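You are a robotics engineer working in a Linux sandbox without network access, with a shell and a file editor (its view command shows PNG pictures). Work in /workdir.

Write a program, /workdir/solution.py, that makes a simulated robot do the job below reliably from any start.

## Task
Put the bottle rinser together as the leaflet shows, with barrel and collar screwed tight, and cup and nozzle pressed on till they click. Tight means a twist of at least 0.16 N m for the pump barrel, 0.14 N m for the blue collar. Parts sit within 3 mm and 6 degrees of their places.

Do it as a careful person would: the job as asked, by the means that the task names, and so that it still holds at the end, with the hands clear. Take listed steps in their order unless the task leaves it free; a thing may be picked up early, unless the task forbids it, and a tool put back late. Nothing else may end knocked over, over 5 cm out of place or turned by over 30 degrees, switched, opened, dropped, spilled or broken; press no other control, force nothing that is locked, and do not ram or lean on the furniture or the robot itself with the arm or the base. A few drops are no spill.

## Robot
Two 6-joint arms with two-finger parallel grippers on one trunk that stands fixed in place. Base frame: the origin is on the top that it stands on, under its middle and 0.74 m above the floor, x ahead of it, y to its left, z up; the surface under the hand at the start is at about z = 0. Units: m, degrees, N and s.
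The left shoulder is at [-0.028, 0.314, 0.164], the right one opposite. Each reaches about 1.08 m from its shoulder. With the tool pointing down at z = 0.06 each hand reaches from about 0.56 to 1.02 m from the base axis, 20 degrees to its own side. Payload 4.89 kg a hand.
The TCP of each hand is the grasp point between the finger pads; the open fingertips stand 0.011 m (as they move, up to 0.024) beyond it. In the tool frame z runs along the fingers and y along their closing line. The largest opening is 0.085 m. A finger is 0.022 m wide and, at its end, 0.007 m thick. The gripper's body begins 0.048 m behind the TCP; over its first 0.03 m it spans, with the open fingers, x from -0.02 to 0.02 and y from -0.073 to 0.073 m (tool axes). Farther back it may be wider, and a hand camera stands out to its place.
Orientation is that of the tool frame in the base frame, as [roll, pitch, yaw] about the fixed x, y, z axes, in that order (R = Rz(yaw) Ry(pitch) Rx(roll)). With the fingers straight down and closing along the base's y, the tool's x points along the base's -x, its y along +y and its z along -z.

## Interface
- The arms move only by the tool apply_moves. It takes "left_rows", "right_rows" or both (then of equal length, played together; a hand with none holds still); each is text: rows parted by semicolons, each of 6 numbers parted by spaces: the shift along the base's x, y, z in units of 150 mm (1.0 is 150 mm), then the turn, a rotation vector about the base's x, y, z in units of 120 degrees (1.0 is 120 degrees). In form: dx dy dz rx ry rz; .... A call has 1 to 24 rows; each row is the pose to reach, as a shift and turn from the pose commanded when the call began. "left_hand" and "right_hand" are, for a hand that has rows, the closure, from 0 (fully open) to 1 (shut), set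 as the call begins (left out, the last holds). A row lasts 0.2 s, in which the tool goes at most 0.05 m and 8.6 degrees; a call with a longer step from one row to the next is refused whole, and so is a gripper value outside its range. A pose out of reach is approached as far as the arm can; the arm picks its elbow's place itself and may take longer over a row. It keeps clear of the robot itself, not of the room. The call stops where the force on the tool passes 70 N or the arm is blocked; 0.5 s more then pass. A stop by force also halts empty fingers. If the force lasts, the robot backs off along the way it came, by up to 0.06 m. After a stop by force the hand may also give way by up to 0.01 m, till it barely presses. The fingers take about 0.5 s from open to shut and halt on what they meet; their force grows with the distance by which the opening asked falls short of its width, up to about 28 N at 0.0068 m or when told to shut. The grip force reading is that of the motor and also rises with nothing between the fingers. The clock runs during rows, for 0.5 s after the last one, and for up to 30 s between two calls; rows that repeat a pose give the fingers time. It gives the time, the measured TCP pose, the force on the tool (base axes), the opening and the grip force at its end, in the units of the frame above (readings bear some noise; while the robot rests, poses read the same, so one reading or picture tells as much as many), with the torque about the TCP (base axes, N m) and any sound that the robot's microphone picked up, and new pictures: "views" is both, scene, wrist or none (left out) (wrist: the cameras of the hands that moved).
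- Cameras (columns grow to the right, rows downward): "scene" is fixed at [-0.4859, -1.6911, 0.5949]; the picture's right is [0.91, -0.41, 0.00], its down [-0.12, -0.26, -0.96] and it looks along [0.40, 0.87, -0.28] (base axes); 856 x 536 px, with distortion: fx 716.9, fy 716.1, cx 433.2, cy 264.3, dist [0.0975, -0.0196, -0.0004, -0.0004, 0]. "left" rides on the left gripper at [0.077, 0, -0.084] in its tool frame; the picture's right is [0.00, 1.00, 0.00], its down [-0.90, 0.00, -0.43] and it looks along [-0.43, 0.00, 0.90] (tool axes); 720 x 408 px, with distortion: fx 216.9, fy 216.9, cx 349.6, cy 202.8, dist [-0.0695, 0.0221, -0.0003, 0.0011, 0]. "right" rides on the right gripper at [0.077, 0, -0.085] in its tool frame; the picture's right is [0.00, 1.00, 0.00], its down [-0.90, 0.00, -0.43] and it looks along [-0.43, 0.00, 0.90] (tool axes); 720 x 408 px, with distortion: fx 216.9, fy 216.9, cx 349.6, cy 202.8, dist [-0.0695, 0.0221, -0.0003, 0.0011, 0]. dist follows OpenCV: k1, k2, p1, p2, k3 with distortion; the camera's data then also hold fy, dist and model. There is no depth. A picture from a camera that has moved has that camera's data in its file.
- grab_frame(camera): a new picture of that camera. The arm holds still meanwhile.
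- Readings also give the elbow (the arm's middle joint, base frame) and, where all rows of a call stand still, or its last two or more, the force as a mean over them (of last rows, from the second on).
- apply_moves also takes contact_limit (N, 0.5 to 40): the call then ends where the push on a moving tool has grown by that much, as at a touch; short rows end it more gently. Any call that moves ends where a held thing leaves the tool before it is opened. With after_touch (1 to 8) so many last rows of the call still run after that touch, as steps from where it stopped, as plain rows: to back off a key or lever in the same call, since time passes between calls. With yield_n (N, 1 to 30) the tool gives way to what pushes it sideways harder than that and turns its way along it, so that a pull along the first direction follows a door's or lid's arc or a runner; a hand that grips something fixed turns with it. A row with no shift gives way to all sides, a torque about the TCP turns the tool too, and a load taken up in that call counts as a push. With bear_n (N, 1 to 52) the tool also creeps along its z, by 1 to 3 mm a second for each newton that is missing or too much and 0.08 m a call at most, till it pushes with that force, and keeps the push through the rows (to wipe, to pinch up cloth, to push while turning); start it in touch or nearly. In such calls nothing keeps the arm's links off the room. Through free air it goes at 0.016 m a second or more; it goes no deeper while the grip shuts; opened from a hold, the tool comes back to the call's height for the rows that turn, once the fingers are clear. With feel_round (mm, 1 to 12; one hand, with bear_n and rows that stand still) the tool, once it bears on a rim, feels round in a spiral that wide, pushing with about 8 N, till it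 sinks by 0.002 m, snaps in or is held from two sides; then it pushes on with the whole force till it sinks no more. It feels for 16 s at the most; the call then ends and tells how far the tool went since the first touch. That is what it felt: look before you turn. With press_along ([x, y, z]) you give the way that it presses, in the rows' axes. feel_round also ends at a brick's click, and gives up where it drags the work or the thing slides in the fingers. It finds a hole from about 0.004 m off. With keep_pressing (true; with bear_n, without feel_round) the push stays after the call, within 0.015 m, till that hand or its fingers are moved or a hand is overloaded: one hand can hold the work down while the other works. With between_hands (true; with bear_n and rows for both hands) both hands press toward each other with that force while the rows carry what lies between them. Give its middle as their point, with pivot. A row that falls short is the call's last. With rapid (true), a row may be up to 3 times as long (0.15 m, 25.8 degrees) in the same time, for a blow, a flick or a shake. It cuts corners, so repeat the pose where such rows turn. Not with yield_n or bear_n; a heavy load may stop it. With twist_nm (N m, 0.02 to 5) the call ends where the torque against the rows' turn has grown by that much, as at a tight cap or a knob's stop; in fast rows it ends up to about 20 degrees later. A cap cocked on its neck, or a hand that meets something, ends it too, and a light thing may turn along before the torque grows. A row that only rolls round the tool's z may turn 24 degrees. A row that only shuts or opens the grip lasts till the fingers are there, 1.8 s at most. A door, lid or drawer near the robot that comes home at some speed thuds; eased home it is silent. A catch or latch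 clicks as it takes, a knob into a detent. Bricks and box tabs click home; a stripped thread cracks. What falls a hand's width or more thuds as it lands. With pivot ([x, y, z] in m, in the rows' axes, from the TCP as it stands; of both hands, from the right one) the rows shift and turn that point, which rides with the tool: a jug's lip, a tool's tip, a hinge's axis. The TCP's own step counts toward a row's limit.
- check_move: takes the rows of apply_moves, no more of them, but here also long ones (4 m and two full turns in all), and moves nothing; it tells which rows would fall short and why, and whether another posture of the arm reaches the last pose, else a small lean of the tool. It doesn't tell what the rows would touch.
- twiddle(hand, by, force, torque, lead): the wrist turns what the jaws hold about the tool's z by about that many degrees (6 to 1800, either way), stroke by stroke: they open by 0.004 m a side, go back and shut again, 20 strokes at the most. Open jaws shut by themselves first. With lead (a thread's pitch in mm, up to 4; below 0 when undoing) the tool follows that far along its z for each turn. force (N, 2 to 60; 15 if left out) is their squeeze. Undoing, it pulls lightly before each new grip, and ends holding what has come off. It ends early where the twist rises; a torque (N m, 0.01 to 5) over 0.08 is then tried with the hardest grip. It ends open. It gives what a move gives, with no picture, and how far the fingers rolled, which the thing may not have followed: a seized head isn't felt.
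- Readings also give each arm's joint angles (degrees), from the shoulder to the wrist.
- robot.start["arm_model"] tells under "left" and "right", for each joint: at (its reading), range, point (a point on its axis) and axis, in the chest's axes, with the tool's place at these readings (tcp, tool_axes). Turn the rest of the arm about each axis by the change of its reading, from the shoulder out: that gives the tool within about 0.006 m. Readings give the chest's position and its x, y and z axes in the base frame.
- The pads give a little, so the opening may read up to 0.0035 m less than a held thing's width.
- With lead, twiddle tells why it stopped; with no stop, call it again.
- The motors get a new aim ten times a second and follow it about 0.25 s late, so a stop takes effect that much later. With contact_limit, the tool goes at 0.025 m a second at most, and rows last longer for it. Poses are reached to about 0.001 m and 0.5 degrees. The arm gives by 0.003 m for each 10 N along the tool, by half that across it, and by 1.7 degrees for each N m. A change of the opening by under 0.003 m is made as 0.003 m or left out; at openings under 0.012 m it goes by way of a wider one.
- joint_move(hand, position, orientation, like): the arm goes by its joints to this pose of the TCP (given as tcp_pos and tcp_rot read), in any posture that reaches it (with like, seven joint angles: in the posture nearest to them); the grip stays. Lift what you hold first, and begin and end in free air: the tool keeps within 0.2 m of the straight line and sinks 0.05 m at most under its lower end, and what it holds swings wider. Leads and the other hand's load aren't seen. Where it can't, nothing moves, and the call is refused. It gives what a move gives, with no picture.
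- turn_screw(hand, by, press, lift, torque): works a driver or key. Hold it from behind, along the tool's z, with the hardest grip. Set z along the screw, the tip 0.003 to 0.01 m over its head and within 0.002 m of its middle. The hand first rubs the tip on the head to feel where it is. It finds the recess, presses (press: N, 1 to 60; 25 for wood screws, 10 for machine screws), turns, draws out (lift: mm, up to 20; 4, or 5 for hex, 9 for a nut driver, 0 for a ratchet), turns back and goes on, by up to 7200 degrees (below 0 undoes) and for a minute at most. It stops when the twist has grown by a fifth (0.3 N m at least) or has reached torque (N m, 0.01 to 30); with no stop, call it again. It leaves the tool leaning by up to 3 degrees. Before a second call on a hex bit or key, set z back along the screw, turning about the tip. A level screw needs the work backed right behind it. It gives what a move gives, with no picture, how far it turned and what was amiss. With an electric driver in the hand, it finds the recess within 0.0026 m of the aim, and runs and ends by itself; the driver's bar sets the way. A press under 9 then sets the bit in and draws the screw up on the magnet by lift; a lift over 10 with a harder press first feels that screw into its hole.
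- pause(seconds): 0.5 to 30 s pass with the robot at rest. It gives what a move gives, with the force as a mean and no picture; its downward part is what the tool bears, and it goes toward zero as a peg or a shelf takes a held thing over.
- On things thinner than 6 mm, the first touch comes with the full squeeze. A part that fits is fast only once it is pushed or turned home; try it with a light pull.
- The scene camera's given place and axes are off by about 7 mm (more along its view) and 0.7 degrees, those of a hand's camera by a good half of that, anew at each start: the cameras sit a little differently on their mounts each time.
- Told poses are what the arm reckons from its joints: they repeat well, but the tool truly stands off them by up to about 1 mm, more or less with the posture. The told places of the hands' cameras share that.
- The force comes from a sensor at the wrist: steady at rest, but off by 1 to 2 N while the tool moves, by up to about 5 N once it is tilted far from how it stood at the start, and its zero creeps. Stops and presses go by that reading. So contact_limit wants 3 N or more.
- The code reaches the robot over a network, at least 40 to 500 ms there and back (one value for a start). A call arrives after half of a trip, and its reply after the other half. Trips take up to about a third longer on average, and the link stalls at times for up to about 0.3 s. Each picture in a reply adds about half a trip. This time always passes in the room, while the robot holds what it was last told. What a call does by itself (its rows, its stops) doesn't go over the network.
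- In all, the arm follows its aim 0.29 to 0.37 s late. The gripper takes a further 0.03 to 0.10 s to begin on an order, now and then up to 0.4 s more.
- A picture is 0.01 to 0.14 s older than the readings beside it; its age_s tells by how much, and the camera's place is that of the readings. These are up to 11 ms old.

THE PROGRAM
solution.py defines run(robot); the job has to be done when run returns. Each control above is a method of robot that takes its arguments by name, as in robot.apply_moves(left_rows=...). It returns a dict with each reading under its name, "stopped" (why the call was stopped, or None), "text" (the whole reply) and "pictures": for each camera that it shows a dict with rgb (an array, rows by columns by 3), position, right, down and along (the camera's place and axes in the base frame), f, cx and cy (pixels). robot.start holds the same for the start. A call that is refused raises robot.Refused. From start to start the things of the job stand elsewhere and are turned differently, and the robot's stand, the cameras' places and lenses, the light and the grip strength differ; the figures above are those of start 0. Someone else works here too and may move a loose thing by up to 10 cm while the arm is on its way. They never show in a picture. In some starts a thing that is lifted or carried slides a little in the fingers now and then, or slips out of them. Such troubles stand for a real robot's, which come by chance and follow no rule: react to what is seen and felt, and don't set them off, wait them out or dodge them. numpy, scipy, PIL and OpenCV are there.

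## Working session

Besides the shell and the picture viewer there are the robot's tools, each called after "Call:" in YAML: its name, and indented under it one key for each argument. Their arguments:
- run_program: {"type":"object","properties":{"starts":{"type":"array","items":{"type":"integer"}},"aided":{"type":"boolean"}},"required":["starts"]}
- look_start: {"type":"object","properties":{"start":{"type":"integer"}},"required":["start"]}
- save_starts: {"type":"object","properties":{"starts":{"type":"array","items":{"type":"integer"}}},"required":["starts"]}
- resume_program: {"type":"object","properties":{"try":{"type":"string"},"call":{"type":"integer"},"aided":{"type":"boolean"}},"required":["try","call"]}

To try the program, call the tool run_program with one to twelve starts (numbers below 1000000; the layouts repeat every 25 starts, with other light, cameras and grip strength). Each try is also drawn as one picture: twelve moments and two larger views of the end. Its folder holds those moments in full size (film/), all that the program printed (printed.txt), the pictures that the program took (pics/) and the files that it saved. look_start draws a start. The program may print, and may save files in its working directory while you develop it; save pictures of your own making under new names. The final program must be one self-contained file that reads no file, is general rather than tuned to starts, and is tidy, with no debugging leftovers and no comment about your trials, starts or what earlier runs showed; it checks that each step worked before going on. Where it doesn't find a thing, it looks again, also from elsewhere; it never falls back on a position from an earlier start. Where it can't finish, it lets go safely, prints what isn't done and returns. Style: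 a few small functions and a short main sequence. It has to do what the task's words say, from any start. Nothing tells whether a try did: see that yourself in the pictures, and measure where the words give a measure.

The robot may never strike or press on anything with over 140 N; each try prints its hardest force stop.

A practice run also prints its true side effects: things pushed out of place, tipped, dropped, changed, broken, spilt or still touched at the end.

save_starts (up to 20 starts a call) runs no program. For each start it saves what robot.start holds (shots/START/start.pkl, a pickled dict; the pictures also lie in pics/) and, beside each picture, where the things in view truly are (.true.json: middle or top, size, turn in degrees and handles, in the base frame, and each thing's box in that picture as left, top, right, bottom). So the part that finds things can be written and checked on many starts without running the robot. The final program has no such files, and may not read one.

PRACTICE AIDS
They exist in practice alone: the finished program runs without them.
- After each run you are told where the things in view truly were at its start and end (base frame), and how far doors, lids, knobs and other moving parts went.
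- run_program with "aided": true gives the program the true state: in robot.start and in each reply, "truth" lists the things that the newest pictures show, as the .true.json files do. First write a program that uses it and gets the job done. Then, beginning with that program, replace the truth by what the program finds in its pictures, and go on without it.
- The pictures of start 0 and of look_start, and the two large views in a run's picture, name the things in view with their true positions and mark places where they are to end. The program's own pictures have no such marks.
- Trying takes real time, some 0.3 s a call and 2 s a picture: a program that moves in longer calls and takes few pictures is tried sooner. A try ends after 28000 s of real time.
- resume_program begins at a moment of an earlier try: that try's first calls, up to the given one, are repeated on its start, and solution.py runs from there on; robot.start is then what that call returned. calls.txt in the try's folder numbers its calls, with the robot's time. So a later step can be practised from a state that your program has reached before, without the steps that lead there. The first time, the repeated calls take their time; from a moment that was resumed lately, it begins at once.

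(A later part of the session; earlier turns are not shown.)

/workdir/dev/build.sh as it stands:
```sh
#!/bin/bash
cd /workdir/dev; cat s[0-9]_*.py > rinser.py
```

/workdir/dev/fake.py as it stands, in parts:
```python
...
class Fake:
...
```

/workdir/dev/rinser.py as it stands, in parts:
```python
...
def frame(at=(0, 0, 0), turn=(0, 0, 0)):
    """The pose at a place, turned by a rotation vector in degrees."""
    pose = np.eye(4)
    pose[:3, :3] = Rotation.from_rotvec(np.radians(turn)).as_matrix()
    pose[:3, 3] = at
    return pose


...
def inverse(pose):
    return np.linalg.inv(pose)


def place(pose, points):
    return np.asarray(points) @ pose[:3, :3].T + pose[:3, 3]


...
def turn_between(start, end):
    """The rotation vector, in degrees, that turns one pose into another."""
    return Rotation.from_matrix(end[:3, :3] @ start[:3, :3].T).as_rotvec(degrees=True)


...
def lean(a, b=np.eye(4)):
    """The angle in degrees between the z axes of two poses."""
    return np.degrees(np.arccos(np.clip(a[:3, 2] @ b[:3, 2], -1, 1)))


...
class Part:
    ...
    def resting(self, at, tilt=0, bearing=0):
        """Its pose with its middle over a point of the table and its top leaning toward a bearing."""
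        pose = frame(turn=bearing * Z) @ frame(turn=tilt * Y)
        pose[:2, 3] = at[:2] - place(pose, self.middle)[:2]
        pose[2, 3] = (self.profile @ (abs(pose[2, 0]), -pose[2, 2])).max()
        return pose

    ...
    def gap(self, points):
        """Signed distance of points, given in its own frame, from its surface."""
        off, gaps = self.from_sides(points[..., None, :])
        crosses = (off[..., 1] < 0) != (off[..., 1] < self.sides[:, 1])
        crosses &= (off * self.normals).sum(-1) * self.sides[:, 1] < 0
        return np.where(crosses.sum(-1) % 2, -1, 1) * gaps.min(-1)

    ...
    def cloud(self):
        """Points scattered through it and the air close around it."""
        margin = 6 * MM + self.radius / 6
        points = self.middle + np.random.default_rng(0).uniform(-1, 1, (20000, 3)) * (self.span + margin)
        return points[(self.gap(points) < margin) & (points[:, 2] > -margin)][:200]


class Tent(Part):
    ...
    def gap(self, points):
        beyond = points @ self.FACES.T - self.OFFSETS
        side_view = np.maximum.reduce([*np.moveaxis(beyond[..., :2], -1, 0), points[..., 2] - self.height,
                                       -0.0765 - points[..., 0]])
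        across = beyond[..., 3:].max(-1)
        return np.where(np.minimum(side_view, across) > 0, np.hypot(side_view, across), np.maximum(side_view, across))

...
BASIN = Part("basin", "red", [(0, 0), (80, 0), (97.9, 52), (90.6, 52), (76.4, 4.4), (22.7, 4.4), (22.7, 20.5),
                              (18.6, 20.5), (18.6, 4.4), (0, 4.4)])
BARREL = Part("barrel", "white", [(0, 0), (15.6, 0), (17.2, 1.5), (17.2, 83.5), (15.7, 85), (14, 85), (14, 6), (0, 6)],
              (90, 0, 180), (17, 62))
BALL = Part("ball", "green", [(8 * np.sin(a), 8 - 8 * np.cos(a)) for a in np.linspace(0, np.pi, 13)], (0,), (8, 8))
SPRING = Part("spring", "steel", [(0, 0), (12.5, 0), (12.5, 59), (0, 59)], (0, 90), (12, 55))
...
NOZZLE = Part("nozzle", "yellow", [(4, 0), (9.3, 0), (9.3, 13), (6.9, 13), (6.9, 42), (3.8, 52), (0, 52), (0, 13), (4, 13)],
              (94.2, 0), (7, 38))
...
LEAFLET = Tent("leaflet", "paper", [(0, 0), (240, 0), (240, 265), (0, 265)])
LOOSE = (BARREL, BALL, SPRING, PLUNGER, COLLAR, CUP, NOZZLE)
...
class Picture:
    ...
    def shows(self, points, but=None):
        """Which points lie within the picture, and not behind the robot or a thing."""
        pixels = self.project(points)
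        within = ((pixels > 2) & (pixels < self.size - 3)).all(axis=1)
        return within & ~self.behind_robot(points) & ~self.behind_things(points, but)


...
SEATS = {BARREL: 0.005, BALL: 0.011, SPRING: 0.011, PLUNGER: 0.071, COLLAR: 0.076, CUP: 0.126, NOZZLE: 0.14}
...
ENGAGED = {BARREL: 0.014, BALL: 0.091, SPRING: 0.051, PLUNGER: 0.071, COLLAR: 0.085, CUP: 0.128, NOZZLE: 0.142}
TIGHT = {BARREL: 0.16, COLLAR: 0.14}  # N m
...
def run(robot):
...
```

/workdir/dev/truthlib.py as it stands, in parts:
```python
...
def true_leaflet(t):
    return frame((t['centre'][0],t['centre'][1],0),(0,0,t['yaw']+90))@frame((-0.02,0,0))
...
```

```bash
cd /workdir; cat dev/s6_looking.py dev/s7_handling.py
```

```text
# ---------------------------------------------------------------- looking for things

LOOKOUT = 0.38  # the height from which the table is surveyed
SURVEY = [(0.4, -0.22, 0), (0.3, -0.05, -90), (0.33, -0.25, -155), (0.4, -0.45, -120)]  # x, y, yaw; mirrored for the left
OUTSKIRTS = [(0.25, -0.65, 90), (-0.25, -0.45, 150), (0.5, -0.1, -60)]
GLIMPSED, CERTAIN = 0.15, 0.45  # contrasts


def middle_of(rig, thing):
    return place(rig.things[thing], thing.middle)


def aimed(target, slant, bearing, roll):
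    """The tool pose with the TCP at a target and the hand leaning back toward a bearing."""
    return frame(target, bearing * Z) @ frame(turn=slant * Y) @ POINTING_DOWN @ frame(turn=roll * Z)


def snap(rig, hand):
    play(rig, hand, [rig.tool(hand)], views="wrist")
    return Picture(rig, hand, rig.reading["pictures"][hand])


def look_from(rig, stations):
    """Pictures from those of the (hand, tool pose) stations that can be reached."""
    pictures = []
    for hand, pose in stations:
        try:
            go(rig, hand, pose)
        except Trouble:
            continue
        pictures.append(snap(rig, hand))
    return pictures


def survey(rig, views):
    poses = [frame((x, y, LOOKOUT), yaw * Z) @ POINTING_DOWN for x, y, yaw in views]
    return look_from(rig, [(hand, MIRROR[hand] @ pose @ MIRROR[hand]) for hand in HANDS for pose in poses])


def viewpoints(rig, hand, target, back, slant, free=0.05):
    """Tool poses, aimed at a target from some way back, that give the camera a view to within `free` of it."""
    poses = np.array([backed(aimed(target, slant, bearing, roll), back)
                      for bearing in range(0, 360, 15) for roll in (range(0, 360, 45) if slant else [0])])
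    eye = rig.mounts[hand][:3, 3]
    sight = chain(eye, back * Z + free * unit(eye - back * Z), 0.008)
    gaps = clearance(rig, hand, joints_for(hand, poses), np.vstack([hand_balls(OPEN), sight]))
    return poses[gaps > 0.012]


def calibrate(rig, hand):
    """Works out how a hand's camera sits on its mount, from views of the basin at several rolls."""
    def model(values, picture):
        return inverse(picture.camera @ frame(values[:3], values[3:6])) @ shifted(rig.things[BASIN], (*values[6:], 0))

    for _ in range(3):
        pictures = []
        for order, back in ((1, 0.26), (-1, 0.14)):
            options = (viewpoints(rig, hand, middle_of(rig, BASIN), back, slant, 0.13) for slant in (0, 20, 40, 55))
            poses = next((poses for poses in options if len(poses) > 9), None)
            if poses is not None:
                rolls = joints_for(hand, poses)[:, 5]
                chosen = [np.argmin(np.abs(rolls - roll)) for roll in np.percentile(rolls, (12, 50, 88))[::order]]
                pictures += look_from(rig, [(hand, pose) for pose in poses[chosen]])
        values, matched = fit(BASIN, pictures, model, [0.004] * 3 + [0.4] * 3 + [0.005] * 2, (9, 7, 5, 4, 3, 2, 1.5, 1.5))
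        print('calib', hand, len(pictures), values.round(4), matched)  # DEBUG
        if matched > 0.5:
            rig.mounts[hand] = rig.mounts[hand] @ frame(values[:3], values[3:6])
            rig.things[BASIN] = shifted(rig.things[BASIN], (*values[6:], 0))
            return pictures
        review(rig, BASIN, pictures[-2:])
    raise Trouble(f"the {hand} camera could not be lined up on the basin")


def spot_things(rig, things, pictures):
    """Notes where the pictures show these things; returns those that they don't show."""
    for thing in things:
        pose, score = find(thing, pictures)
        print('spot', thing.name, round(score, 2), None if pose is None else place(pose, thing.middle).round(3))  # DEBUG
        if score > GLIMPSED:
            rig.things[thing] = pose
    return [thing for thing in things if thing not in rig.things]


def take_stock(rig):
    """Finds the things on the table and lines both cameras up."""
    for hand in HANDS:
        glide(rig, hand, shifted(rig.tool(hand), (LOOKOUT - rig.tool(hand)[2, 3]) * Z), 0.04)
    pictures = survey(rig, SURVEY)
    if BASIN in spot_things(rig, (LEAFLET, BASIN), pictures):
        pictures += survey(rig, OUTSKIRTS)
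        if BASIN in spot_things(rig, (LEAFLET, BASIN), pictures):
            raise Trouble("the basin is nowhere to be seen")
    for hand in HANDS:
        pictures += calibrate(rig, hand)
    if set(spot_things(rig, [thing for thing in THINGS if thing is not BASIN], pictures)) & set(LOOSE):
        spot_things(rig, [thing for thing in THINGS if thing not in rig.things], pictures + survey(rig, OUTSKIRTS))


def end_faces(pose, picture):
    """The barrel's end that a picture shows: +1 or -1 along its axis, with points of its face; or 0."""
    for side, height in ((1, BARREL.height), (-1, 0)):
        points = place(pose, height * Z + square(3, 0.0026).reshape(-1, 3))
        if side * unit(picture.camera[:3, 3] - points[24]) @ pose[:3, 2] > 0.5 and picture.shows(points, BARREL).all():
            return side, points
    return 0, None


def open_end_up(pose, before, pictures):
    """The barrel's pose with its axis toward the open end, whose face is the unevenly lit one."""
    agrees = pose[:3, 2] @ before[:3, 2] > -0.5
    for picture in pictures:
        side, points = end_faces(pose, picture)
        if side:
            face = sample(blur(picture.rgb.mean(axis=2), 1), picture.project(points))
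            print('face', side, round(face.std() / face.mean(), 3))  # DEBUG
            agrees = (face.std() > 0.05 * face.mean()) == (side > 0)
    return pose if agrees else pose @ frame(BARREL.height * Z, 180 * Y)


def review(rig, thing, pictures):
    """Looks for a thing around where it was; corrects its pose and says so if it is plainly there."""
    before = rig.things[thing]
    for within in (0.012, 0.13):
        pose, score = find(thing, pictures, middle_of(rig, thing)[:2], (within, within))
        print('review', thing.name, within, round(score, 2), None if pose is None else ((place(pose, thing.middle) - middle_of(rig, thing)) * 1000).round(1), None if pose is None else round(lean(pose)))  # DEBUG
        if score > CERTAIN:
            rig.things[thing] = open_end_up(pose, before, pictures) if thing is BARREL else pose
            if thing is BASIN:
                rig.things.update({part: seat_of(rig, part) for part in rig.fitted})
            return True
    return False


def review_around(rig, thing, pictures):
    """Reviews a thing and its neighbours; forgets the thing's place if it isn't there."""
    for neighbour in THINGS[1:]:
        if neighbour in rig.things and neighbour not in (thing, *rig.fitted):
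            middle = middle_of(rig, neighbour)
            near = np.linalg.norm(middle - middle_of(rig, thing)) < neighbour.radius + 0.13
            if near and any(picture.shows(middle[None], neighbour)[0] for picture in pictures):
                review(rig, neighbour, pictures)
    if not review(rig, thing, pictures):
        rig.last_seen[thing] = middle_of(rig, thing)
        del rig.things[thing]
    return thing in rig.things


def nearest_station(rig, stations):
    """Of several (hand, tool pose) stations, the one that takes the least moving, in a list."""
    return sorted(stations, key=lambda s: stride(joints_for(*s)[0], rig.joints(s[0])))[:1]


def look_at_barrel_end(rig):
    """Looks at one end of the lying barrel, to learn which is the open one."""
    pose, stations = rig.things[BARREL], []
    for side, height in ((1, BARREL.height), (-1, 0)):
        end = place(pose, height * Z)
        for hand, slant in product(HANDS, (30, 45)):
            stations += [(hand, tool) for tool in viewpoints(rig, hand, end, 0.13, slant)
                         if side * unit(place(tool, rig.mounts[hand][:3, 3]) - end) @ pose[:3, 2] > 0.62]
    pictures = look_from(rig, nearest_station(rig, stations))
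    if pictures and not review_around(rig, BARREL, pictures):
        raise Trouble("the barrel is not where it seemed to be")


def search(rig, thing):
    """Looks for a lost thing, first where it was last seen and then all over the table."""
    stations = [(hand, tool) for hand in HANDS if thing in rig.last_seen
                for tool in viewpoints(rig, hand, rig.last_seen[thing] * (1, 1, 0), 0.28, 0)]
    pictures = look_from(rig, nearest_station(rig, stations))
    for views in ([], SURVEY, OUTSKIRTS):
        pictures += survey(rig, views)
        if pictures and not spot_things(rig, [thing], pictures):
            stations = [(hand, tool) for hand in HANDS for slant in (0, 25)
                        for tool in viewpoints(rig, hand, middle_of(rig, thing), 0.14, slant)]
            closer = look_from(rig, nearest_station(rig, stations))
            pictures += closer
            if closer and review_around(rig, thing, closer):
                return
            rig.things.pop(thing, None)
    raise Trouble(f"the {thing.name} is nowhere to be seen")


# ---------------------------------------------------------------- picking up and setting down

HOVER, RISE = 0.08, 0.05  # how far back the hand stops to look, and how far a part is first lifted
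SAFE_GAP = 4 * MM
SEATS = {BARREL: 0.005, BALL: 0.011, SPRING: 0.011, PLUNGER: 0.071, COLLAR: 0.076, CUP: 0.126, NOZZLE: 0.14}


@dataclass
class Grip:
    """A way to hold a part: which hand, the part's pose in the tool frame, and how wide the fingers come."""
    hand: str
    in_hand: np.ndarray
    opening: float

    def tool(self, pose):
        return pose @ inverse(self.in_hand)


def seat_of(rig, part):
    return shifted(rig.things[BASIN], SEATS[part] * Z)


def grip_pose(part, pose, slant, bearing, roll):
    """The tool pose whose pads close on a part's waist, raised to keep the fingertips off the table."""
    radius, height = part.waist
    if slant or lean(pose) > 1:
        height = min(height, 0.7 * part.height)
    tips = aimed(place(pose, height * Z), slant, bearing, roll) @ frame(0.012 * Z)
    tips[2, 3] = max(tips[2, 3], 0.002 + 0.011 * np.sin(np.radians(slant)))
    return backed(tips, fingertip(2 * radius))


def handling_course(tool):
    return [tool, backed(tool, HOVER / 2), backed(tool, HOVER), shifted(tool, RISE * Z)]


def grips(rig, part, pose, hands, slants):
    """The ways to take a part that rests at this pose, the roomiest first."""
    lying = np.hypot(*pose[:2, 2]) > 0.1
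    bearings = np.degrees(np.arctan2(pose[1, 2], pose[0, 2])) + np.arange(0, 360, 180 if lying else 15)
    tools = [grip_pose(part, pose, slant, bearing, roll)
             for slant, bearing in product(slants, bearings) for roll in ((0, 180) if slant else (0,))]
    courses, found = np.array([handling_course(tool) for tool in tools]), []
    for hand, play_in_grip in product(hands, (0.024, 0.012)):
        opening = 2 * part.waist[0] + play_in_grip
        gaps = room_along(rig, hand, courses, opening, skip=[part])
        fingers = hand_balls(opening)
        for tool, gap in zip(tools, gaps):
            if gap > SAFE_GAP and (part.gap(place(inverse(pose) @ tool, fingers[:, :3])) > fingers[:, 3] + 2 * MM).all():
                effort = stride(joints_for(hand, tool)[0], rig.joints(hand))
                found.append((min(gap, 0.02) + play_in_grip / 4 - 0.002 * effort, Grip(hand, inverse(tool) @ pose, opening)))
    return [grip for _, grip in sorted(found, key=lambda pair: -pair[0])]


def free_spots(rig, part):
    """Bare places, well within the table, where a part could be set down; the handiest first."""
    places = square((6, 12), 0.035).reshape(-1, 3) + (0.33, -0.02, 0)
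    room = room_gaps(rig, places[None] + 0.02 * Z, np.zeros(len(places)), [part], 100)[0]
    room = np.minimum(room, ball_gaps(places[None], 0, np.vstack([POLE, *map(rig.foot, HANDS)]))[0])
    merit, spots = np.minimum(room, 0.1) - 0.08 * np.linalg.norm(places - middle_of(rig, BASIN), axis=1), []
    for k in np.argsort(-merit):
        if room[k] > part.span + 0.01 and all(np.linalg.norm(places[k] - spot) > 0.07 for spot in spots):
            spots.append(places[k])
    return spots[:12]


def set_downs(rig, part, grip, tilts):
    """Poses in which a part, held like this, can be set down on the table."""
    for tilt, spot in product(tilts, free_spots(rig, part)):
        poses = [part.resting(spot, tilt, bearing) @ frame(turn=spin * Z)
                 for bearing in range(0, 360, 20) for spin in ((0, 180) if tilt % 180 else (0,))]
        poses = [pose for pose in poses if lean(grip.tool(pose), POINTING_DOWN) < 62]
        if poses:
            gaps = room_along(rig, grip.hand, np.array([handling_course(grip.tool(pose)) for pose in poses]),
                              grip.opening, skip=[part])
            yield from (poses[k] for k in np.argsort(-gaps)[:6 if tilt % 180 else 1] if gaps[k] > 2 * SAFE_GAP)


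def plan_move(rig, part, pose, hands, set_down_count):
    """The grip, and the pose to set the part down in, that start its way into one of the hands, upright."""
    if not set_down_count:
        return next(((grip, None) for grip in grips(rig, part, pose, hands, [0]) if lean(pose) < 1), None)
    tilts = [0] if set_down_count == 1 else sorted(part.tilts)[:2]
    for grip in grips(rig, part, pose, HANDS, (0, 20, 33, 45, 55))[:12]:
        for target in islice(set_downs(rig, part, grip, tilts), 6):
            if plan_move(rig, part, target, hands, set_down_count - 1):
                return grip, target
    return None


def look_round(rig, hand):
    """A picture from here and, if there is room to roll the wrist, one from another side."""
    tool, pictures = rig.tool(hand), []
    for roll in (80, -80, 50, -50):
        poses = line(tool, tool @ frame(turn=roll * Z))
        joints = joints_for(hand, poses)
        if np.abs(joints - rig.joints(hand)).max() < 90 and clearance(
                rig, hand, joints, rig.carried(hand), fellow=rig.body(other(hand))).min() > 0.01:
            play(rig, hand, [*poses, poses[-1]])
            pictures.append(snap(rig, hand))
            glide(rig, hand, tool)
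            break
    return pictures + [snap(rig, hand)]


def check_held(rig, hand):
    part, in_hand = rig.held[hand]
    if abs(rig.width(hand) - 2 * part.waist[0]) > 4 * MM:
        raise Trouble(f"the {part.name} is not in the fingers as it should be")


def pick_up(rig, part, grip):
    """Takes a part and lifts it; returns False if a close look shows that it lies otherwise than planned."""
    hand, planned = grip.hand, grip.tool(rig.things[part])
    go(rig, hand, backed(planned, HOVER))
    set_width(rig, hand, grip.opening)
    before = rig.things[part]
    if not review_around(rig, part, look_round(rig, hand)):
        return False
    pose = rig.things[part]
    tool = min((grip.tool(pose @ frame(turn=spin * Z)) for spin in (0, 180)), key=lambda t: np.linalg.norm(turn_between(t, planned)))
    if distance(before, pose) > 0.015 or lean(before, pose) > 10 or room_along(
            rig, hand, np.array([handling_course(tool)]), grip.opening, skip=[part])[0] < SAFE_GAP / 2:
        return False
    glide(rig, hand, backed(tool, HOVER - 0.02))
    if glide(rig, hand, tool, 0.005, contact_limit=5):
        glide(rig, hand, backed(tool, HOVER))
        raise Trouble(f"the fingers met something on their way to the {part.name}")
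    glide(rig, hand, tool)
    set_width(rig, hand, 0)
    in_hand = inverse(rig.tool(hand)) @ tool @ grip.in_hand
    in_hand[1, 3] = 0
    rig.held[hand] = part, in_hand
    rig.last_seen[part] = middle_of(rig, part)
    del rig.things[part]
    check_held(rig, hand)
    snap(rig, hand)  # DEBUG
    glide(rig, hand, shifted(rig.tool(hand), RISE * Z))
    check_held(rig, hand)
    return True


def unload(rig, hand):
    """Rises by as much as the arm has given under its push."""
    push = max(rig.reading[f"{hand}_wrist_force"][2], 0)
    glide(rig, hand, shifted(rig.tool(hand), 0.3 * MM * push * Z))


def let_go(rig, hand):
    """Opens the fingers and draws them back clear of the part."""
    part, _ = rig.held.pop(hand)
    set_width(rig, hand, 2 * part.waist[0] + 0.014)
    glide(rig, hand, backed(rig.tool(hand), HOVER), 0.01)


def set_down(rig, hand, pose):
    """Lowers the held part till it touches the table, and leaves it there in this pose."""
    part, in_hand = rig.held[hand]
    tool = pose @ inverse(in_hand)
    go(rig, hand, shifted(tool, RISE * Z))
    check_held(rig, hand)
    snap(rig, hand)  # DEBUG
    glide(rig, hand, shifted(tool, 0.015 * Z))
    glide(rig, hand, shifted(tool, -0.003 * Z), 0.002, contact_limit=3)
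    print('set down', part.name, ((rig.tool(hand) - tool)[:3, 3] * 1000).round(1))  # DEBUG
    let_go(rig, hand)
    rig.things[part] = part.resting(place(pose, part.middle), lean(pose), np.degrees(np.arctan2(pose[1, 2], pose[0, 2])) if lean(pose) > 1 else 0)


def fetch(rig, part):
    """Gets a part, upright and gripped from above, into a hand that can work over the basin; returns the hand."""
    for _ in range(8):
        if part not in rig.things:
            search(rig, part)
        if part is BARREL and 45 < lean(rig.things[part]) < 135:
            look_at_barrel_end(rig)
        hands = [hand for hand in HANDS if len(free_arc(rig, hand, part)) > 7]
        moves = (plan_move(rig, part, rig.things[part], hands, count) for count in range(3))
        grip, target = next(filter(None, moves), (None, None))
        if grip is None:
            raise Trouble(f"no hand can get at the {part.name}")
        print('move', part.name, grip.hand, hands, 'slant', round(lean(grip.tool(rig.things[part]), POINTING_DOWN)), grip.opening, None if target is None else (target[:3, 3].round(3), round(lean(target))))  # DEBUG
        if pick_up(rig, part, grip):
            if target is None:
                return grip.hand
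            set_down(rig, grip.hand, target)
    raise Trouble(f"the {part.name} could not be got hold of")
```

```bash
cd /workdir; cat dev/s8_job.py; cat dev/rec.py dev/fake.py dev/truthlib.py dev/data.py dev/layouts.py
```

```text
# ---------------------------------------------------------------- putting the rinser together

ROLL_STEP = 8  # degrees
# The height of each part's foot when it is let go, or when it first meets its thread or its catch.
ENGAGED = {BARREL: 0.014, BALL: 0.091, SPRING: 0.051, PLUNGER: 0.071, COLLAR: 0.085, CUP: 0.128, NOZZLE: 0.142}
TIGHT = {BARREL: 0.16, COLLAR: 0.14}  # N m


def stack_top(rig):
    return max([BASIN.height] + [SEATS[part] + part.height for part in rig.fitted])


def free_arc(rig, hand, part):
    """The longest run of clockwise rolls, as tool poses over a part's seat, for which there is room."""
    low = shifted(rig.things[BASIN], (SEATS[part] if part in TIGHT else ENGAGED[part]) * Z)
    tools = [shifted(grip_pose(part, frame(), 0, -roll, 0), low[:3, 3]) for roll in range(0, 360, ROLL_STEP)]
    rise = (stack_top(rig) + 0.015 - low[2, 3]) * Z
    courses = np.array([[tool, shifted(tool, rise)] for tool in tools])
    free = np.tile(room_along(rig, hand, courses, 2 * part.waist[0] + 0.014, skip=[part, *rig.fitted]) > 0.007, 2)
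    rolls = np.tile(joints_for(hand, tools)[:, 5], 2)
    runs = [[]]
    for k in range(len(free)):
        if not free[k] or abs(rolls[k] - rolls[k - 1]) > 2 * ROLL_STEP:
            runs.append([])
        if free[k]:
            runs[-1].append(tools[k % len(tools)])
    return max(runs, key=len)


def foot_of(rig, hand):
    return (rig.tool(hand) @ rig.held[hand][1])[:3, 3]


def over_basin(rig, hand, roll, height):
    """The tool pose, rolled like `roll`, that holds the part upright on the basin's axis with its foot at a height."""
    in_hand = rig.held[hand][1]
    return frame_along(rig.things[BASIN][:3, 3] + height * Z, Z, (roll @ in_hand)[:3, 1]) @ inverse(in_hand)


def line_up(rig, hand):
    """Carries the held part over the basin, and centres it there by sight."""
    part = rig.held[hand][0]
    for _ in range(4):
        arc = free_arc(rig, hand, part)
        if not arc:
            raise Trouble(f"the {hand} hand has no room over the basin")
        if part not in TIGHT:
            arc = [nearest_station(rig, [(hand, tool) for tool in arc[len(arc) // 6:len(arc) - len(arc) // 6]])[0][1]]
        before = rig.things[BASIN]
        go(rig, hand, over_basin(rig, hand, arc[0], stack_top(rig) + 0.015))
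        check_held(rig, hand)
        if not review(rig, BASIN, [snap(rig, hand)]):
            raise Trouble("the basin is not where it was")
        if distance(before, rig.things[BASIN]) < 0.006:
            return arc
    raise Trouble("the basin does not stay still")


def lower_in(rig, hand, roll):
    """Lowers the held part into its place, feeling for the opening if it lands on a rim."""
    part = rig.held[hand][0]
    engaged = ENGAGED[part]
    mouth = 0.021 if part is BARREL else stack_top(rig)
    for _ in range(2):
        glide(rig, hand, over_basin(rig, hand, roll, max(mouth + 0.008, engaged)))
    for _ in range(3):
        deeper = 0 if part in (BALL, SPRING) else 0.003
        touched = glide(rig, hand, shifted(rig.tool(hand), (engaged - deeper - foot_of(rig, hand)[2]) * Z), 0.003, contact_limit=3.5)
        print('lowered', part.name, bool(touched), round((foot_of(rig, hand)[2] - engaged) * 1000, 1))  # DEBUG
        if not touched or foot_of(rig, hand)[2] < engaged + 0.003:
            return
        play(rig, hand, [rig.tool(hand)] * 3, bear_n=8, feel_round=4)
        unload(rig, hand)
    raise Trouble(f"the {part.name} does not go in")


def turn(rig, hand, degrees, step=ROLL_STEP, **options):
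    """Turns the tool clockwise about the held part's axis; returns why it was stopped, or None."""
    for some in np.array_split(np.arange(abs(degrees) // step), abs(degrees) // step // 25 + 1):
        tool, foot = rig.tool(hand), foot_of(rig, hand)
        poses = [spun(tool, foot, -np.sign(degrees) * step * (k + 1)) for k in range(len(some))]
        if play(rig, hand, poses, **options):
            break
    return rig.reading["stopped"]


def screw_tight(rig, hand, arc):
    """Screws the held part down stroke by stroke, pushing so that the basin stays still, till it is tight."""
    part, stroke = rig.held[hand][0], ROLL_STEP * (len(arc) - 2)
    for _ in range(1600 // stroke + 2):
        play(rig, hand, [rig.tool(hand)] * 3, bear_n=12)
        if turn(rig, hand, stroke, bear_n=12, twist_nm=0.25):
            play(rig, hand, [rig.tool(hand)] * 3, bear_n=12)
            turn(rig, hand, 5, 1, bear_n=12)
        twist, height = rig.reading[f"{hand}_ft_torque"][2], foot_of(rig, hand)[2] - SEATS[part]
        print('stroke', part.name, twist, round(height * 1000, 1))  # DEBUG
        unload(rig, hand)
        if twist > 1.8 * TIGHT[part]:
            if height > 0.004:
                raise Trouble(f"the {part.name} jams before it is down")
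            return
        set_width(rig, hand, 2 * part.waist[0] + 0.014)
        back = (np.degrees(np.arctan2(*(rig.tool(hand)[:3, :3].T @ arc[0][:3, 0])[1::-1])) - ROLL_STEP) % -360 + ROLL_STEP
        turn(rig, hand, int(back))
        set_width(rig, hand, 0)
        check_held(rig, hand)
    raise Trouble(f"the {part.name} does not get tight")


def press_home(rig, hand):
    """Presses the held part down till it clicks."""
    part = rig.held[hand][0]
    for push in (12, 25, 35):
        play(rig, hand, [rig.tool(hand)] * 6, bear_n=push)
        clicked = any(word in rig.reading["text"] for word in ("snap", "click"))
        print('press', part.name, push, clicked, round((foot_of(rig, hand)[2] - SEATS[part]) * 1000, 1))  # DEBUG
        if clicked:
            break
    unload(rig, hand)
    if not clicked:
        raise Trouble(f"the {part.name} does not click")


def fit_part(rig, part):
    hand = fetch(rig, part)
    arc = line_up(rig, hand)
    lower_in(rig, hand, arc[0])
    if part in TIGHT:
        screw_tight(rig, hand, arc)
    elif part in (CUP, NOZZLE):
        press_home(rig, hand)
    let_go(rig, hand)
    rig.fitted.append(part)
    rig.things[part] = seat_of(rig, part)
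    snap(rig, hand)  # DEBUG


def recover(rig):
    """Empties the hands after a step that went wrong."""
    for hand, (part, in_hand) in list(rig.held.items()):
        rig.last_seen[part] = foot_of(rig, hand)
        if rig.width(hand) > 0.005:
            raise NotImplementedError
        let_go(rig, hand)


def run(robot):
    rig = Rig(robot)
    try:
        take_stock(rig)
        for part in LOOSE:
            for attempt in range(5):
                try:
                    robot.tag = part.name  # DEBUG
                    fit_part(rig, part)
                    break
                except Trouble as trouble:
                    print(f"Trying again: {trouble}.")
                    recover(rig)
            else:
                raise Trouble(f"the {part.name} could not be fitted")
        print("The rinser is put together.")
    except Trouble as trouble:
        print(f"Stopped: {trouble}. Not fitted: {', '.join(part.name for part in LOOSE if part not in rig.fitted)}.")
"""Development only: wraps the robot, keeps every picture with readings and truth."""
import pickle, numpy as np, time
class Recorder:
    def __init__(s, robot, verbose=True):
        s._r=robot; s.start=robot.start; s.last=robot.start; s.truth={}; s.n=0; s.tag=''; s.calls=0; s.verbose=verbose
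        s._note(robot.start,'start')
    def _note(s,d,name):
        if 'left_tcp_pos' in d: s.last=d
        t=d.get('truth'); fresh={}
        if t:
            for th in (t['things'] if isinstance(t,dict) else t):
                if th['name']!='leaflet' or abs(th['centre'][1])<.62: fresh.setdefault(th['name'],th)
            s.truth.update(fresh)
        for cam,p in (d.get('pictures') or {}).items():
            if cam=='scene': continue
            rec=dict(p); rec.update(cam=cam,truth=dict(s.truth),fresh=fresh,tag=s.tag,call=s.calls,
                read={k:v for k,v in s.last.items() if k not in('pictures','truth','arm_model')})
            s.n+=1; pickle.dump(rec,open(f'v{s.n:03d}_{cam[0]}_{s.tag}.pkl','wb'))
        return d
    def __getattr__(s,name):
        f=getattr(s._r,name)
        if name=='Refused' or not callable(f): return f
        def call(**kw):
            s.calls+=1
            d=f(**kw)
            if s.verbose and name!='grab_frame':
                opts={k:v for k,v in kw.items() if not k.endswith('_rows')}
                h='left' if 'left_rows' in kw else 'right'
                if (opts or d.get('stopped')) and 'left_tcp_pos' in d:
                    heard=[l for l in d['text'].split('\n') if 'heard' in l or 'felt' in l or 'feel' in l]
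                    print(f"      #{s.calls} t={d['t']} {h[0]} {opts} pos={d[h+'_tcp_pos']} rot={d[h+'_tcp_rot']} F={d[h+'_wrist_force']} T={d[h+'_ft_torque']} w={d[h+'_width']} {heard or ''} {(d.get('stopped') or '')[:100]}")
                elif 'heard' in d['text']:
                    print(f"      #{s.calls} t={d['t']}",[l for l in d['text'].split('\n') if 'heard' in l])
            return s._note(d,name)
        return call

import contextlib, traceback
def logged(work,robot):
    with open('log.txt','w',buffering=1) as f, contextlib.redirect_stdout(f):
        try: work(Recorder(robot))
        except Exception: traceback.print_exc(file=f); bad=True
        else: bad=False
    if bad: print('CRASH (see log)')
"""Development only: a kinematic stand-in for the robot."""
import pickle, numpy as np, rinser as M, layouts
from scipy.spatial.transform import Rotation as Rot
class Fake:
    class Refused(Exception): pass
    def __init__(s,start):
        s.start=pickle.load(open(f'/workdir/shots/{start%25}/start.pkl','rb')); s.state={k:v for k,v in s.start.items() if k not in('pictures',)}
        s.things={k:v for k,v in layouts.layout(start%25).items()}; s.rows=0; s.calls=0
    def apply_moves(s,**kw):
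        s.calls+=1; d=dict(s.state,stopped=None,text='')
        for h in M.HANDS:
            if h+'_rows' not in kw: continue
            rows=np.array([[float(v) for v in r.split()] for r in kw[h+'_rows'].split(';')]); assert len(rows)<=24
            p0=np.array(d[h+'_tcp_pos']); R0=Rot.from_euler('xyz',d[h+'_tcp_rot'],degrees=True); p,R=p0,R0; q=np.delete(d[h+'_joint angles'],2)
            for r in rows:
                p1=p0+r[:3]*.15; R1=Rot.from_rotvec(r[3:]*120,degrees=True)*R0; w=(R.inv()*R1).as_rotvec(degrees=True)
                roll=np.linalg.norm(w[:2])<.5 and np.linalg.norm(p1-p)<.002
                if np.linalg.norm(p1-p)>.05 or np.linalg.norm(w)>(24 if roll else 8.6): raise s.Refused(f'step {np.linalg.norm(p1-p)} {np.linalg.norm(w)}')
                p,R=p1,R1; T=M.frame(p); T[:3,:3]=R.as_matrix(); q1=M.joints_for(h,T)[0]
                if np.isnan(q1).any(): print('fake: row out of reach'); q1=q
                if np.abs(q1-q).max()>26: print('fake: joint jump',np.round(q1-q))
                q=q1
            d[h+'_tcp_pos']=p.tolist(); d[h+'_tcp_rot']=R.as_euler('xyz',degrees=True).tolist(); d[h+'_joint angles']=np.insert(q,2,0).tolist()
            if h+'_hand' in kw: d[h+'_width']=.085*(1-kw[h+'_hand'])
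        d['t']=round(d['t']+.2*len(rows)+.7,1); s.state=d; return d
    def grab_frame(s,camera): return dict(stopped=None,text='',pictures={},truth=list(s.things.values()))
"""Development only: truth -> poses."""
from rinser import *
NAMES={'rinser basin':BASIN,'valve ball':BALL,'pump spring':SPRING,'pump plunger':PLUNGER,'pump barrel':BARREL,'blue collar':COLLAR,'neck cup':CUP,'spray nozzle':NOZZLE,'little dish':DISH}
def true_pose(part,t):
    az=t['yaw']+(90 if part is BARREL else 0)
    P=frame(turn=(0,0,az))@frame(turn=(0,t['tilt'] if part is not BALL else 0,0))
    P[:3,3]=np.array(t['centre'])-P[:3,:3]@part.middle
    return P
def true_leaflet(t):
    return frame((t['centre'][0],t['centre'][1],0),(0,0,t['yaw']+90))@frame((-0.02,0,0))
def fill(rig,truth):
    for n,t in truth.items():
        if n in NAMES: rig.things[NAMES[n]]=true_pose(NAMES[n],t)
        if n=='leaflet': rig.things[LEAFLET]=true_leaflet(t)
"""Development only: load recorded pictures."""
import glob,pickle,os,rinser as M,numpy as np,cv2
from truthlib import *
class _R: pass
def load(run,pattern='v*.pkl'):
    run=run if run.startswith('/') else '/workdir/runs/'+run
    s=int(run.split('start')[-1])
    first=sorted(glob.glob(run+'/v00[12]_*_.pkl'))
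    r=_R()
    if first:
        recs=[pickle.load(open(f,'rb')) for f in first]
        r.start=dict(recs[0]['read'],pictures={x['cam']:x for x in recs})
    else: r.start=pickle.load(open(f'/workdir/shots/{s}/start.pkl','rb'))
    rig=M.Rig(r); pics=[]
    for f in sorted(glob.glob(run+'/'+pattern)):
        rec=pickle.load(open(f,'rb'))
        if rec.get('cam') not in M.HANDS: continue
        rig.reading=rec['read']; p=M.Picture(rig,rec['cam'],rec); p.tag=rec.get('tag',os.path.basename(f)[5:-4]); p.truth=rec['truth']; p.fresh=rec.get('fresh'); p.file=f; p.raw=rec['rgb']; p.read=rec['read']; pics.append(p)
    return rig,pics
def overlay(p,thing,pose,scale=5,half=40,col=(0,255,255),img=None):
    c=p.project(place(pose,thing.middle)); x0,y0=int(c[0])-half,int(c[1])-half
    src=p.raw[:,:,::-1] if img is None else img
    A=np.array([[scale,0,-x0*scale],[0,scale,-y0*scale]],float)
    im=cv2.warpAffine(np.ascontiguousarray(src),A,(2*half*scale,)*2,flags=cv2.INTER_CUBIC)
    pts,_=thing.edges(place(inverse(pose),p.camera[:3,3])); w=place(pose,pts); w=w[p.shows(w,but=thing)]
    for u,v in (p.project(w)-(x0,y0))*scale: cv2.circle(im,(int(round(u)),int(round(v))),1,col,-1)
    return im
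def tile(ims,cols,out):
    ims=[cv2.resize(i,ims[0].shape[1::-1],interpolation=cv2.INTER_AREA) for i in ims]
    while len(ims)%cols: ims.append(ims[0]*0)
    cv2.imwrite(out,np.vstack([np.hstack(ims[i:i+cols]) for i in range(0,len(ims),cols)]))
import json,cv2,numpy as np
def layout(s):
    d={}
    for cam in ['scene','left','right']:
        for th in json.load(open(f'/workdir/shots/{s}/pics/000_{cam}.true.json'))['things']:
            d.setdefault(th['name'],th)
    return d
if __name__=='__main__':
    tiles=[]
    for s in range(25):
        d=layout(s); im=np.full((290,390,3),255,np.uint8)
        P=lambda x,y:(int(195-y*280),int(230-x*280))
        for y in(.42,-.42): cv2.circle(im,P(.06,y),int(.076*280),(90,90,90),-1)
        cv2.circle(im,P(0,0),int(.05*280),(0,0,0),-1)
        col={'rinser basin':(0,0,220),'valve ball':(0,160,0),'pump spring':(120,120,120),'pump plunger':(200,0,200),'pump barrel':(200,200,0),'blue collar':(255,0,0),'neck cup':(0,0,150),'spray nozzle':(0,190,255),'little dish':(200,200,200)}
        print(s,[n for n in col if n not in d],[n for n in d if n not in col])
        for n,t in d.items():
            c=t['centre']
            if n=='leaflet':
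                b=cv2.boxPoints(((c[0],c[1]),(t['size'][0],t['size'][1]),t['yaw']))
                cv2.polylines(im,[np.array([P(*p) for p in b])],True,(0,0,0))
            elif n in col:
                if t['tilt']>45:
                    a=np.radians(t['yaw']);h=t['size'][2]/2
                    cv2.line(im,P(c[0]-h*np.cos(a),c[1]-h*np.sin(a)),P(c[0]+h*np.cos(a),c[1]+h*np.sin(a)),col[n],int(t['size'][0]*280))
                else: cv2.circle(im,P(*c[:2]),max(2,int(t['size'][0]*140)),col[n],-1)
        cv2.putText(im,str(s),(5,20),0,.7,(0,0,0),2); cv2.rectangle(im,(0,0),(389,289),(0,0,0))
        tiles.append(im)
    cv2.imwrite('/tmp/lay.png',np.vstack([np.hstack(tiles[i*5:i*5+5]) for i in range(5)]))
```

```bash
cd /workdir; cat /tmp/dry.py; cat > dev/world.py <<'EOF'
"""Development only: a toy world for dry runs (no pictures: find() answers from the truth)."""
import pickle, sys, time, numpy as np, rinser as M, layouts, truthlib
from fake import Fake
from rinser import *
class World(Fake):
    def __init__(s,start):
        Fake.__init__(s,start); s.poses={}; s.held={}; s.turned={}; s.tag=''; s.pics=0
        for n,t in s.things.items():
            if n=='leaflet': s.poses[LEAFLET]=truthlib.true_leaflet(t)
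            elif n in truthlib.NAMES:
                p=truthlib.NAMES[n]
                s.poses[p]=p.resting(np.array(t['centre']),p.tilts[0],t['yaw']+((85+180*(start//25%2)) if p is BARREL else 0)) if p in(BARREL,NOZZLE) else p.resting(np.array(t['centre']))
    def tool(s,h):
        T=frame(s.state[h+'_tcp_pos']); T[:3,:3]=Rotation.from_euler('xyz',s.state[h+'_tcp_rot'],degrees=True).as_matrix(); return T
    def apply_moves(s,**kw):
        h='left' if 'left_rows' in kw else 'right'; T0=s.tool(h); w0=s.state[h+'_width']
        d=Fake.apply_moves(s,**kw); T=s.tool(h); d[h+'_ft_torque']=[0,0,0]
        if h+'_hand' in kw:
            if kw[h+'_hand']==1:
                for p in LOOSE:
                    if p in s.poses and p.gap(place(inverse(s.poses[p]),place(T,np.array([[0,.001,.015],[0,p.waist[0]-.001,.018]])))).min()<.003 and (np.linalg.norm(s.poses[p][:2,3]-s.poses[BASIN][:2,3])>.01 or p is getattr(s,'last',None)):
                        s.held[h]=p,inverse(T)@s.poses[p]; d[h+'_width']=2*p.waist[0]; s.last=p
            elif h in s.held: s.held.pop(h)
        if h in s.held:
            p,ih=s.held[h]; dz=0; P=T@ih
            over=np.linalg.norm(P[:2,3]-s.poses[BASIN][:2,3])<.005
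            low=(p.profile@(abs(np.hypot(*P[:2,2])),-P[2,2])).max()
            if 'bear_n' in kw and over:
                if p in TIGHT:
                    s.turned[p]=s.turned.get(p,0)-turn_between(T0,T)[2]
                    if s.turned[p]>1080: d['stopped']='twist' if 'twist_nm' in kw else None; d[h+'_ft_torque']=[0,0,0 if 'twist_nm' in kw else .6]
                    dz=SEATS[p]+.009*max(0,1-s.turned[p]/1080)-P[2,3]
                elif kw['bear_n']>20: d['text']='heard: snap'; dz=SEATS[p]-P[2,3]
            elif 'contact_limit' in kw:
                floor=(ENGAGED[p] if p not in(BALL,SPRING) else .011) if over else low
                if P[2,3]<floor: dz=floor-P[2,3]; d['stopped']='touch'
            d[h+'_tcp_pos'][2]+=dz; s.poses[p]=s.tool(h)@ih
        if 'views' in kw: s.pics+=1; d=dict(d,pictures=s.start['pictures'])
        return d
def patch(w):
    def find(thing,pictures,around=(.3,0),within=(.45,.66)):
        P=w.poses.get(thing)
        if P is None: return None,0
        m=place(P,thing.middle)
        if (np.abs(m[:2]-around)>np.array(within)+.01).any() or not any(p.shows(place(P,thing.cloud[:20]),thing).mean()>.5 for p in pictures): return None,0
        if thing is not LEAFLET: P=thing.resting(m,min(thing.tilts,key=lambda t:abs(t-lean(P))),np.degrees(np.arctan2(P[1,2],P[0,2])) if lean(P)>1 else 0)
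        return P,.7
    M.find=find; M.fit=lambda thing,pics,model,spread,reaches=0:(np.zeros(len(spread)),1.0 if pics else 0); M.open_end_up=lambda pose,before,pictures:pose
if __name__=='__main__':
    import io,contextlib,traceback
    for st in map(int,sys.argv[2:]):
        w=World(st); patch(w); t=time.time(); buf=io.StringIO()
        with contextlib.redirect_stdout(buf):
            try: M.run(w)
            except Exception: traceback.print_exc(file=buf)
        out=buf.getvalue(); open(f'/tmp/dry{st}.txt','w').write(out)
        print(st,'sim',w.state['t'],'calls',w.calls,'pics',w.pics,'cpu',round(time.time()-t),'moves',out.count('move '))
        print(''.join('   '+l+'\n' for l in out.split('\n') if sys.argv[1]=='v' or any(k in l for k in('Trying','Stopped','Error','fake','File'))),end='',flush=True)
EOF
export OMP_NUM_THREADS=1; dev/build.sh; cd dev; time python world.py v 1
```

```text
import sys,runpy,time; sys.path.insert(0,'/workdir/dev')
from fake import Fake
for s in map(int,sys.argv[1:]):
    t=time.time(); runpy.run_path('/workdir/solution.py')['run'](Fake(s)); print(s,round(time.time()-t,1),[l[:100] for l in open('log.txt').read().split('\n') if not l.startswith('[')][-8:])
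1 sim 669.5 calls 321 pics 72 cpu 6 moves 10
   spot leaflet 0.7 [ 0.622 -0.338  0.132]
   spot basin 0.7 [ 0.386 -0.066  0.026]
   calib left 6 [0. 0. 0. 0. 0. 0. 0. 0.] 1.0
   calib right 6 [0. 0. 0. 0. 0. 0. 0. 0.] 1.0
   spot leaflet 0.7 [ 0.622 -0.338  0.132]
   spot cup 0.7 [ 0.415 -0.235  0.018]
   spot collar 0.7 [ 0.301 -0.351  0.01 ]
   spot nozzle 0.7 [ 0.339 -0.47   0.008]
   spot ball 0.7 [ 0.185 -0.08   0.008]
   spot barrel 0.7 [0.596 0.082 0.017]
   spot plunger 0.7 [0.219 0.074 0.041]
   spot spring 0.7 [0.522 0.227 0.03 ]
   spot dish 0.7 [0.31  0.12  0.004]
   review barrel 0.012 0.7 [0. 0. 0.] 90
   move barrel right ['left', 'right'] slant 33 0.058 (array([0.449, 0.013, 0.017]), 90)
   review barrel 0.012 0.7 [0. 0. 0.] 90
   set down barrel [-0.  0.  0.]
   review basin 0.012 0.7 [0. 0. 0.] 0
   review barrel 0.012 0 None None
   review barrel 0.13 0 None None
   Trying again: the barrel is not where it seemed to be.
   spot barrel 0.7 [0.47  0.05  0.017]
   review basin 0.012 0.7 [0. 0. 0.] 0
   review barrel 0.012 0.7 [0. 0. 0.] 90
   review basin 0.012 0.7 [0. 0. 0.] 0
   review barrel 0.012 0.7 [0. 0. 0.] 90
   move barrel left ['left', 'right'] slant 33 0.058 (array([0.47, 0.05, 0.  ]), 0)
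   review basin 0.012 0.7 [0. 0. 0.] 0
   review barrel 0.012 0.7 [0. 0. 0.] 90
   set down barrel [ 0. -0.  0.]
   move barrel left ['left', 'right'] slant 0 0.058 None
   review basin 0.012 0.7 [0. 0. 0.] 0
   review barrel 0.012 0.7 [ 0. -0. -0.] 0
   review basin 0.012 0.7 [0. 0. 0.] 0
   lowered barrel True -0.0
   stroke barrel 0 6.3
   stroke barrel 0 3.5
   stroke barrel 0 0.8
   stroke barrel 0.6 -0.0
   move ball left ['left', 'right'] slant 0 0.04 None
   review ball 0.012 0.7 [0. 0. 0.] 0
   review basin 0.012 0.7 [0. 0. 0.] 0
   lowered ball False 0.0
   move spring left ['left', 'right'] slant 0 0.048 None
   review spring 0.012 0.7 [0. 0. 0.] 0
   review basin 0.012 0.7 [0. 0. 0.] 0
   lowered spring False -0.0
   move plunger left ['left', 'right'] slant 0 0.036000000000000004 None
   review dish 0.012 0.7 [0. 0. 0.] 0
   review plunger 0.012 0.7 [0. 0. 0.] 0
   review basin 0.012 0.7 [0. 0. 0.] 0
   lowered plunger True -0.0
   move collar left ['left', 'right'] slant 0 0.0694 None
   review nozzle 0.012 0.7 [0. 0. 0.] 94
   review collar 0.012 0.7 [0. 0. 0.] 0
   review basin 0.012 0.7 [0. 0. 0.] 0
   lowered collar True 0.0
   stroke collar 0 6.3
   stroke collar 0 3.5
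   stroke collar 0 0.8
   stroke collar 0.6 0.0
   move cup left ['left', 'right'] slant 0 0.07400000000000001 None
   review cup 0.012 0.7 [0. 0. 0.] 0
   review basin 0.012 0.7 [0. 0. 0.] 0
   lowered cup True 0.0
   press cup 12 False 2.0
   press cup 25 True 0.0
   move nozzle left ['left', 'right'] slant 33 0.038 (array([0.47, 0.05, 0.  ]), 0)
   review nozzle 0.012 0.7 [0. 0. 0.] 94
   set down nozzle [-0. -0. -0.]
   move nozzle left ['left', 'right'] slant 0 0.038 None
   review nozzle 0.012 0.7 [-0. -0. -0.] 0
   review basin 0.012 0.7 [0. 0. 0.] 0
   lowered nozzle True -0.0
   press nozzle 12 False 2.0
   press nozzle 25 True -0.0
   The rinser is put together.
   
real	0m6.017s
user	0m5.733s
sys	0m0.149s
```

```bash
cd /workdir/dev; export OMP_NUM_THREADS=1; (python world.py q $(seq 0 24) > /tmp/a.txt &  python world.py q $(seq 25 49) > /tmp/b.txt; wait); cat /tmp/a.txt /tmp/b.txt | cut -c1-170 | uniq -c
```

```text
Still running in the background as job /tmp/bash_jobs.1000/2707b45edd3c (pid 3562).
```

```bash
cat /tmp/a.txt /tmp/b.txt | cut -c1-170 | uniq -c
```

```text
      1 0 sim 876.9 calls 345 pics 111 cpu 29 moves 3
      5    Trying again: the ball is nowhere to be seen.
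      1    Stopped: the ball could not be fitted. Not fitted: ball, spring, plunger, collar, cup, nozzle.
      1 1 sim 669.5 calls 321 pics 72 cpu 5 moves 10
      1    Trying again: the barrel is not where it seemed to be.
      1 2 sim 181.4 calls 74 pics 31 cpu 151 moves 5
      5    Trying again: the left arm finds no free way.
      1    Stopped: the barrel could not be fitted. Not fitted: barrel, ball, spring, plunger, collar, cup, nozzle.
      1 3 sim 716.8 calls 334 pics 72 cpu 5 moves 11
      1 4 sim 672.9 calls 317 pics 68 cpu 15 moves 10
      1 5 sim 645.6 calls 298 pics 64 cpu 4 moves 9
      1 6 sim 673.4 calls 316 pics 68 cpu 12 moves 10
      1 7 sim 193.6 calls 96 pics 38 cpu 5 moves 1
      5    Trying again: the barrel is not where it seemed to be.
      1    Stopped: the barrel could not be fitted. Not fitted: barrel, ball, spring, plunger, collar, cup, nozzle.
      1 8 sim 40.8 calls 20 pics 8 cpu 1 moves 0
      1    Stopped: the left camera could not be lined up on the basin. Not fitted: barrel, ball, spring, plunger, collar, cup, nozzle.
      1 9 sim 597.3 calls 275 pics 60 cpu 137 moves 8
      5    Trying again: no hand can get at the nozzle.
      1    Stopped: the nozzle could not be fitted. Not fitted: nozzle.
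      1 10 sim 651.9 calls 301 pics 64 cpu 4 moves 9
      1 11 sim 542.6 calls 254 pics 55 cpu 3 moves 7
      5    Trying again: no hand can get at the nozzle.
      1    Stopped: the nozzle could not be fitted. Not fitted: nozzle.
      1 12 sim 666.8 calls 316 pics 69 cpu 5 moves 10
      1 13 sim 670.3 calls 315 pics 68 cpu 15 moves 10
      1 14 sim 670.1 calls 317 pics 68 cpu 7 moves 10
      1 15 sim 708.6 calls 334 pics 73 cpu 10 moves 11
      1 16 sim 619.6 calls 294 pics 64 cpu 3 moves 9
      1 17 sim 1170.6 calls 498 pics 143 cpu 30 moves 9
      1    Trying again: the barrel is not where it seemed to be.
     15    fake: row out of reach
      1    fake: joint jump [-16.  10. -11.  30.   9.  33.]
      5    Trying again: the nozzle is nowhere to be seen.
      1    Stopped: the nozzle could not be fitted. Not fitted: nozzle.
      1 18 sim 807.3 calls 319 pics 106 cpu 20 moves 2
      4    Trying again: the ball is nowhere to be seen.
      2    fake: row out of reach
      1    Trying again: the ball is nowhere to be seen.
      1    Stopped: the ball could not be fitted. Not fitted: ball, spring, plunger, collar, cup, nozzle.
      1 25 sim 255.3 calls 103 pics 34 cpu 33 moves 2
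      1    Trying again: the right arm finds no free way.
      1      File "/workdir/dev/rinser.py", line 1320, in run
      1      File "/workdir/dev/rinser.py", line 1291, in fit_part
      1      File "/workdir/dev/rinser.py", line 1215, in line_up
      1      File "/workdir/dev/rinser.py", line 530, in go
      1      File "/workdir/dev/rinser.py", line 523, in make_room
      1      File "/workdir/dev/rinser.py", line 507, in travel
      1      File "/workdir/dev/rinser.py", line 461, in route
      1      File "/workdir/dev/world.py", line 54, in <module>
      1      File "/workdir/dev/rinser.py", line 1324, in run
      1      File "/workdir/dev/rinser.py", line 1308, in recover
      1        raise NotImplementedError
      1    NotImplementedError
      1 26 sim 623.1 calls 295 pics 64 cpu 3 moves 9
      1 27 sim 181.4 calls 74 pics 31 cpu 153 moves 5
      5    Trying again: the left arm finds no free way.
      1    Stopped: the barrel could not be fitted. Not fitted: barrel, ball, spring, plunger, collar, cup, nozzle.
      1 28 sim 724.3 calls 335 pics 72 cpu 5 moves 11
      1 29 sim 724.4 calls 344 pics 76 cpu 21 moves 11
      1    Trying again: the barrel is not where it seemed to be.
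      1 30 sim 197.6 calls 96 pics 38 cpu 10 moves 1
      5    Trying again: the barrel is not where it seemed to be.
      1    Stopped: the barrel could not be fitted. Not fitted: barrel, ball, spring, plunger, collar, cup, nozzle.
      1 31 sim 675.3 calls 315 pics 68 cpu 13 moves 10
      1 32 sim 666.0 calls 314 pics 68 cpu 4 moves 10
      1 33 sim 40.8 calls 20 pics 8 cpu 1 moves 0
      1    Stopped: the left camera could not be lined up on the basin. Not fitted: barrel, ball, spring, plunger, collar, cup, nozzle.
      1 34 sim 568.6 calls 256 pics 55 cpu 136 moves 7
      5    Trying again: no hand can get at the nozzle.
      1    Stopped: the nozzle could not be fitted. Not fitted: nozzle.
      1 35 sim 698.3 calls 327 pics 72 cpu 6 moves 10
      1    Trying again: the barrel is not where it seemed to be.
      1 36 sim 549.2 calls 254 pics 55 cpu 4 moves 7
      5    Trying again: no hand can get at the nozzle.
      1    Stopped: the nozzle could not be fitted. Not fitted: nozzle.
      1 37 sim 645.8 calls 298 pics 64 cpu 4 moves 9
      1 38 sim 726.7 calls 337 pics 73 cpu 25 moves 11
      1 39 sim 638.5 calls 297 pics 64 cpu 4 moves 9
      1 40 sim 186.7 calls 95 pics 38 cpu 4 moves 1
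      5    Trying again: the barrel is not where it seemed to be.
      1    Stopped: the barrel could not be fitted. Not fitted: barrel, ball, spring, plunger, collar, cup, nozzle.
      1 41 sim 186.7 calls 95 pics 38 cpu 5 moves 1
      5    Trying again: the barrel is not where it seemed to be.
      1    Stopped: the barrel could not be fitted. Not fitted: barrel, ball, spring, plunger, collar, cup, nozzle.
      1 42 sim 1116.5 calls 473 pics 135 cpu 21 moves 8
      2    Trying again: the nozzle is nowhere to be seen.
     14    fake: row out of reach
      1    fake: joint jump [-29.   6.  -8.  14.  14.  23.]
      3    Trying again: the nozzle is nowhere to be seen.
      1    Stopped: the nozzle could not be fitted. Not fitted: nozzle.
      1 43 sim 850.4 calls 344 pics 114 cpu 23 moves 3
      1    Trying again: the barrel is not where it seemed to be.
      4    Trying again: the ball is nowhere to be seen.
      2    fake: row out of reach
      1    Trying again: the ball is nowhere to be seen.
      1    Stopped: the ball could not be fitted. Not fitted: ball, spring, plunger, collar, cup, nozzle.
```

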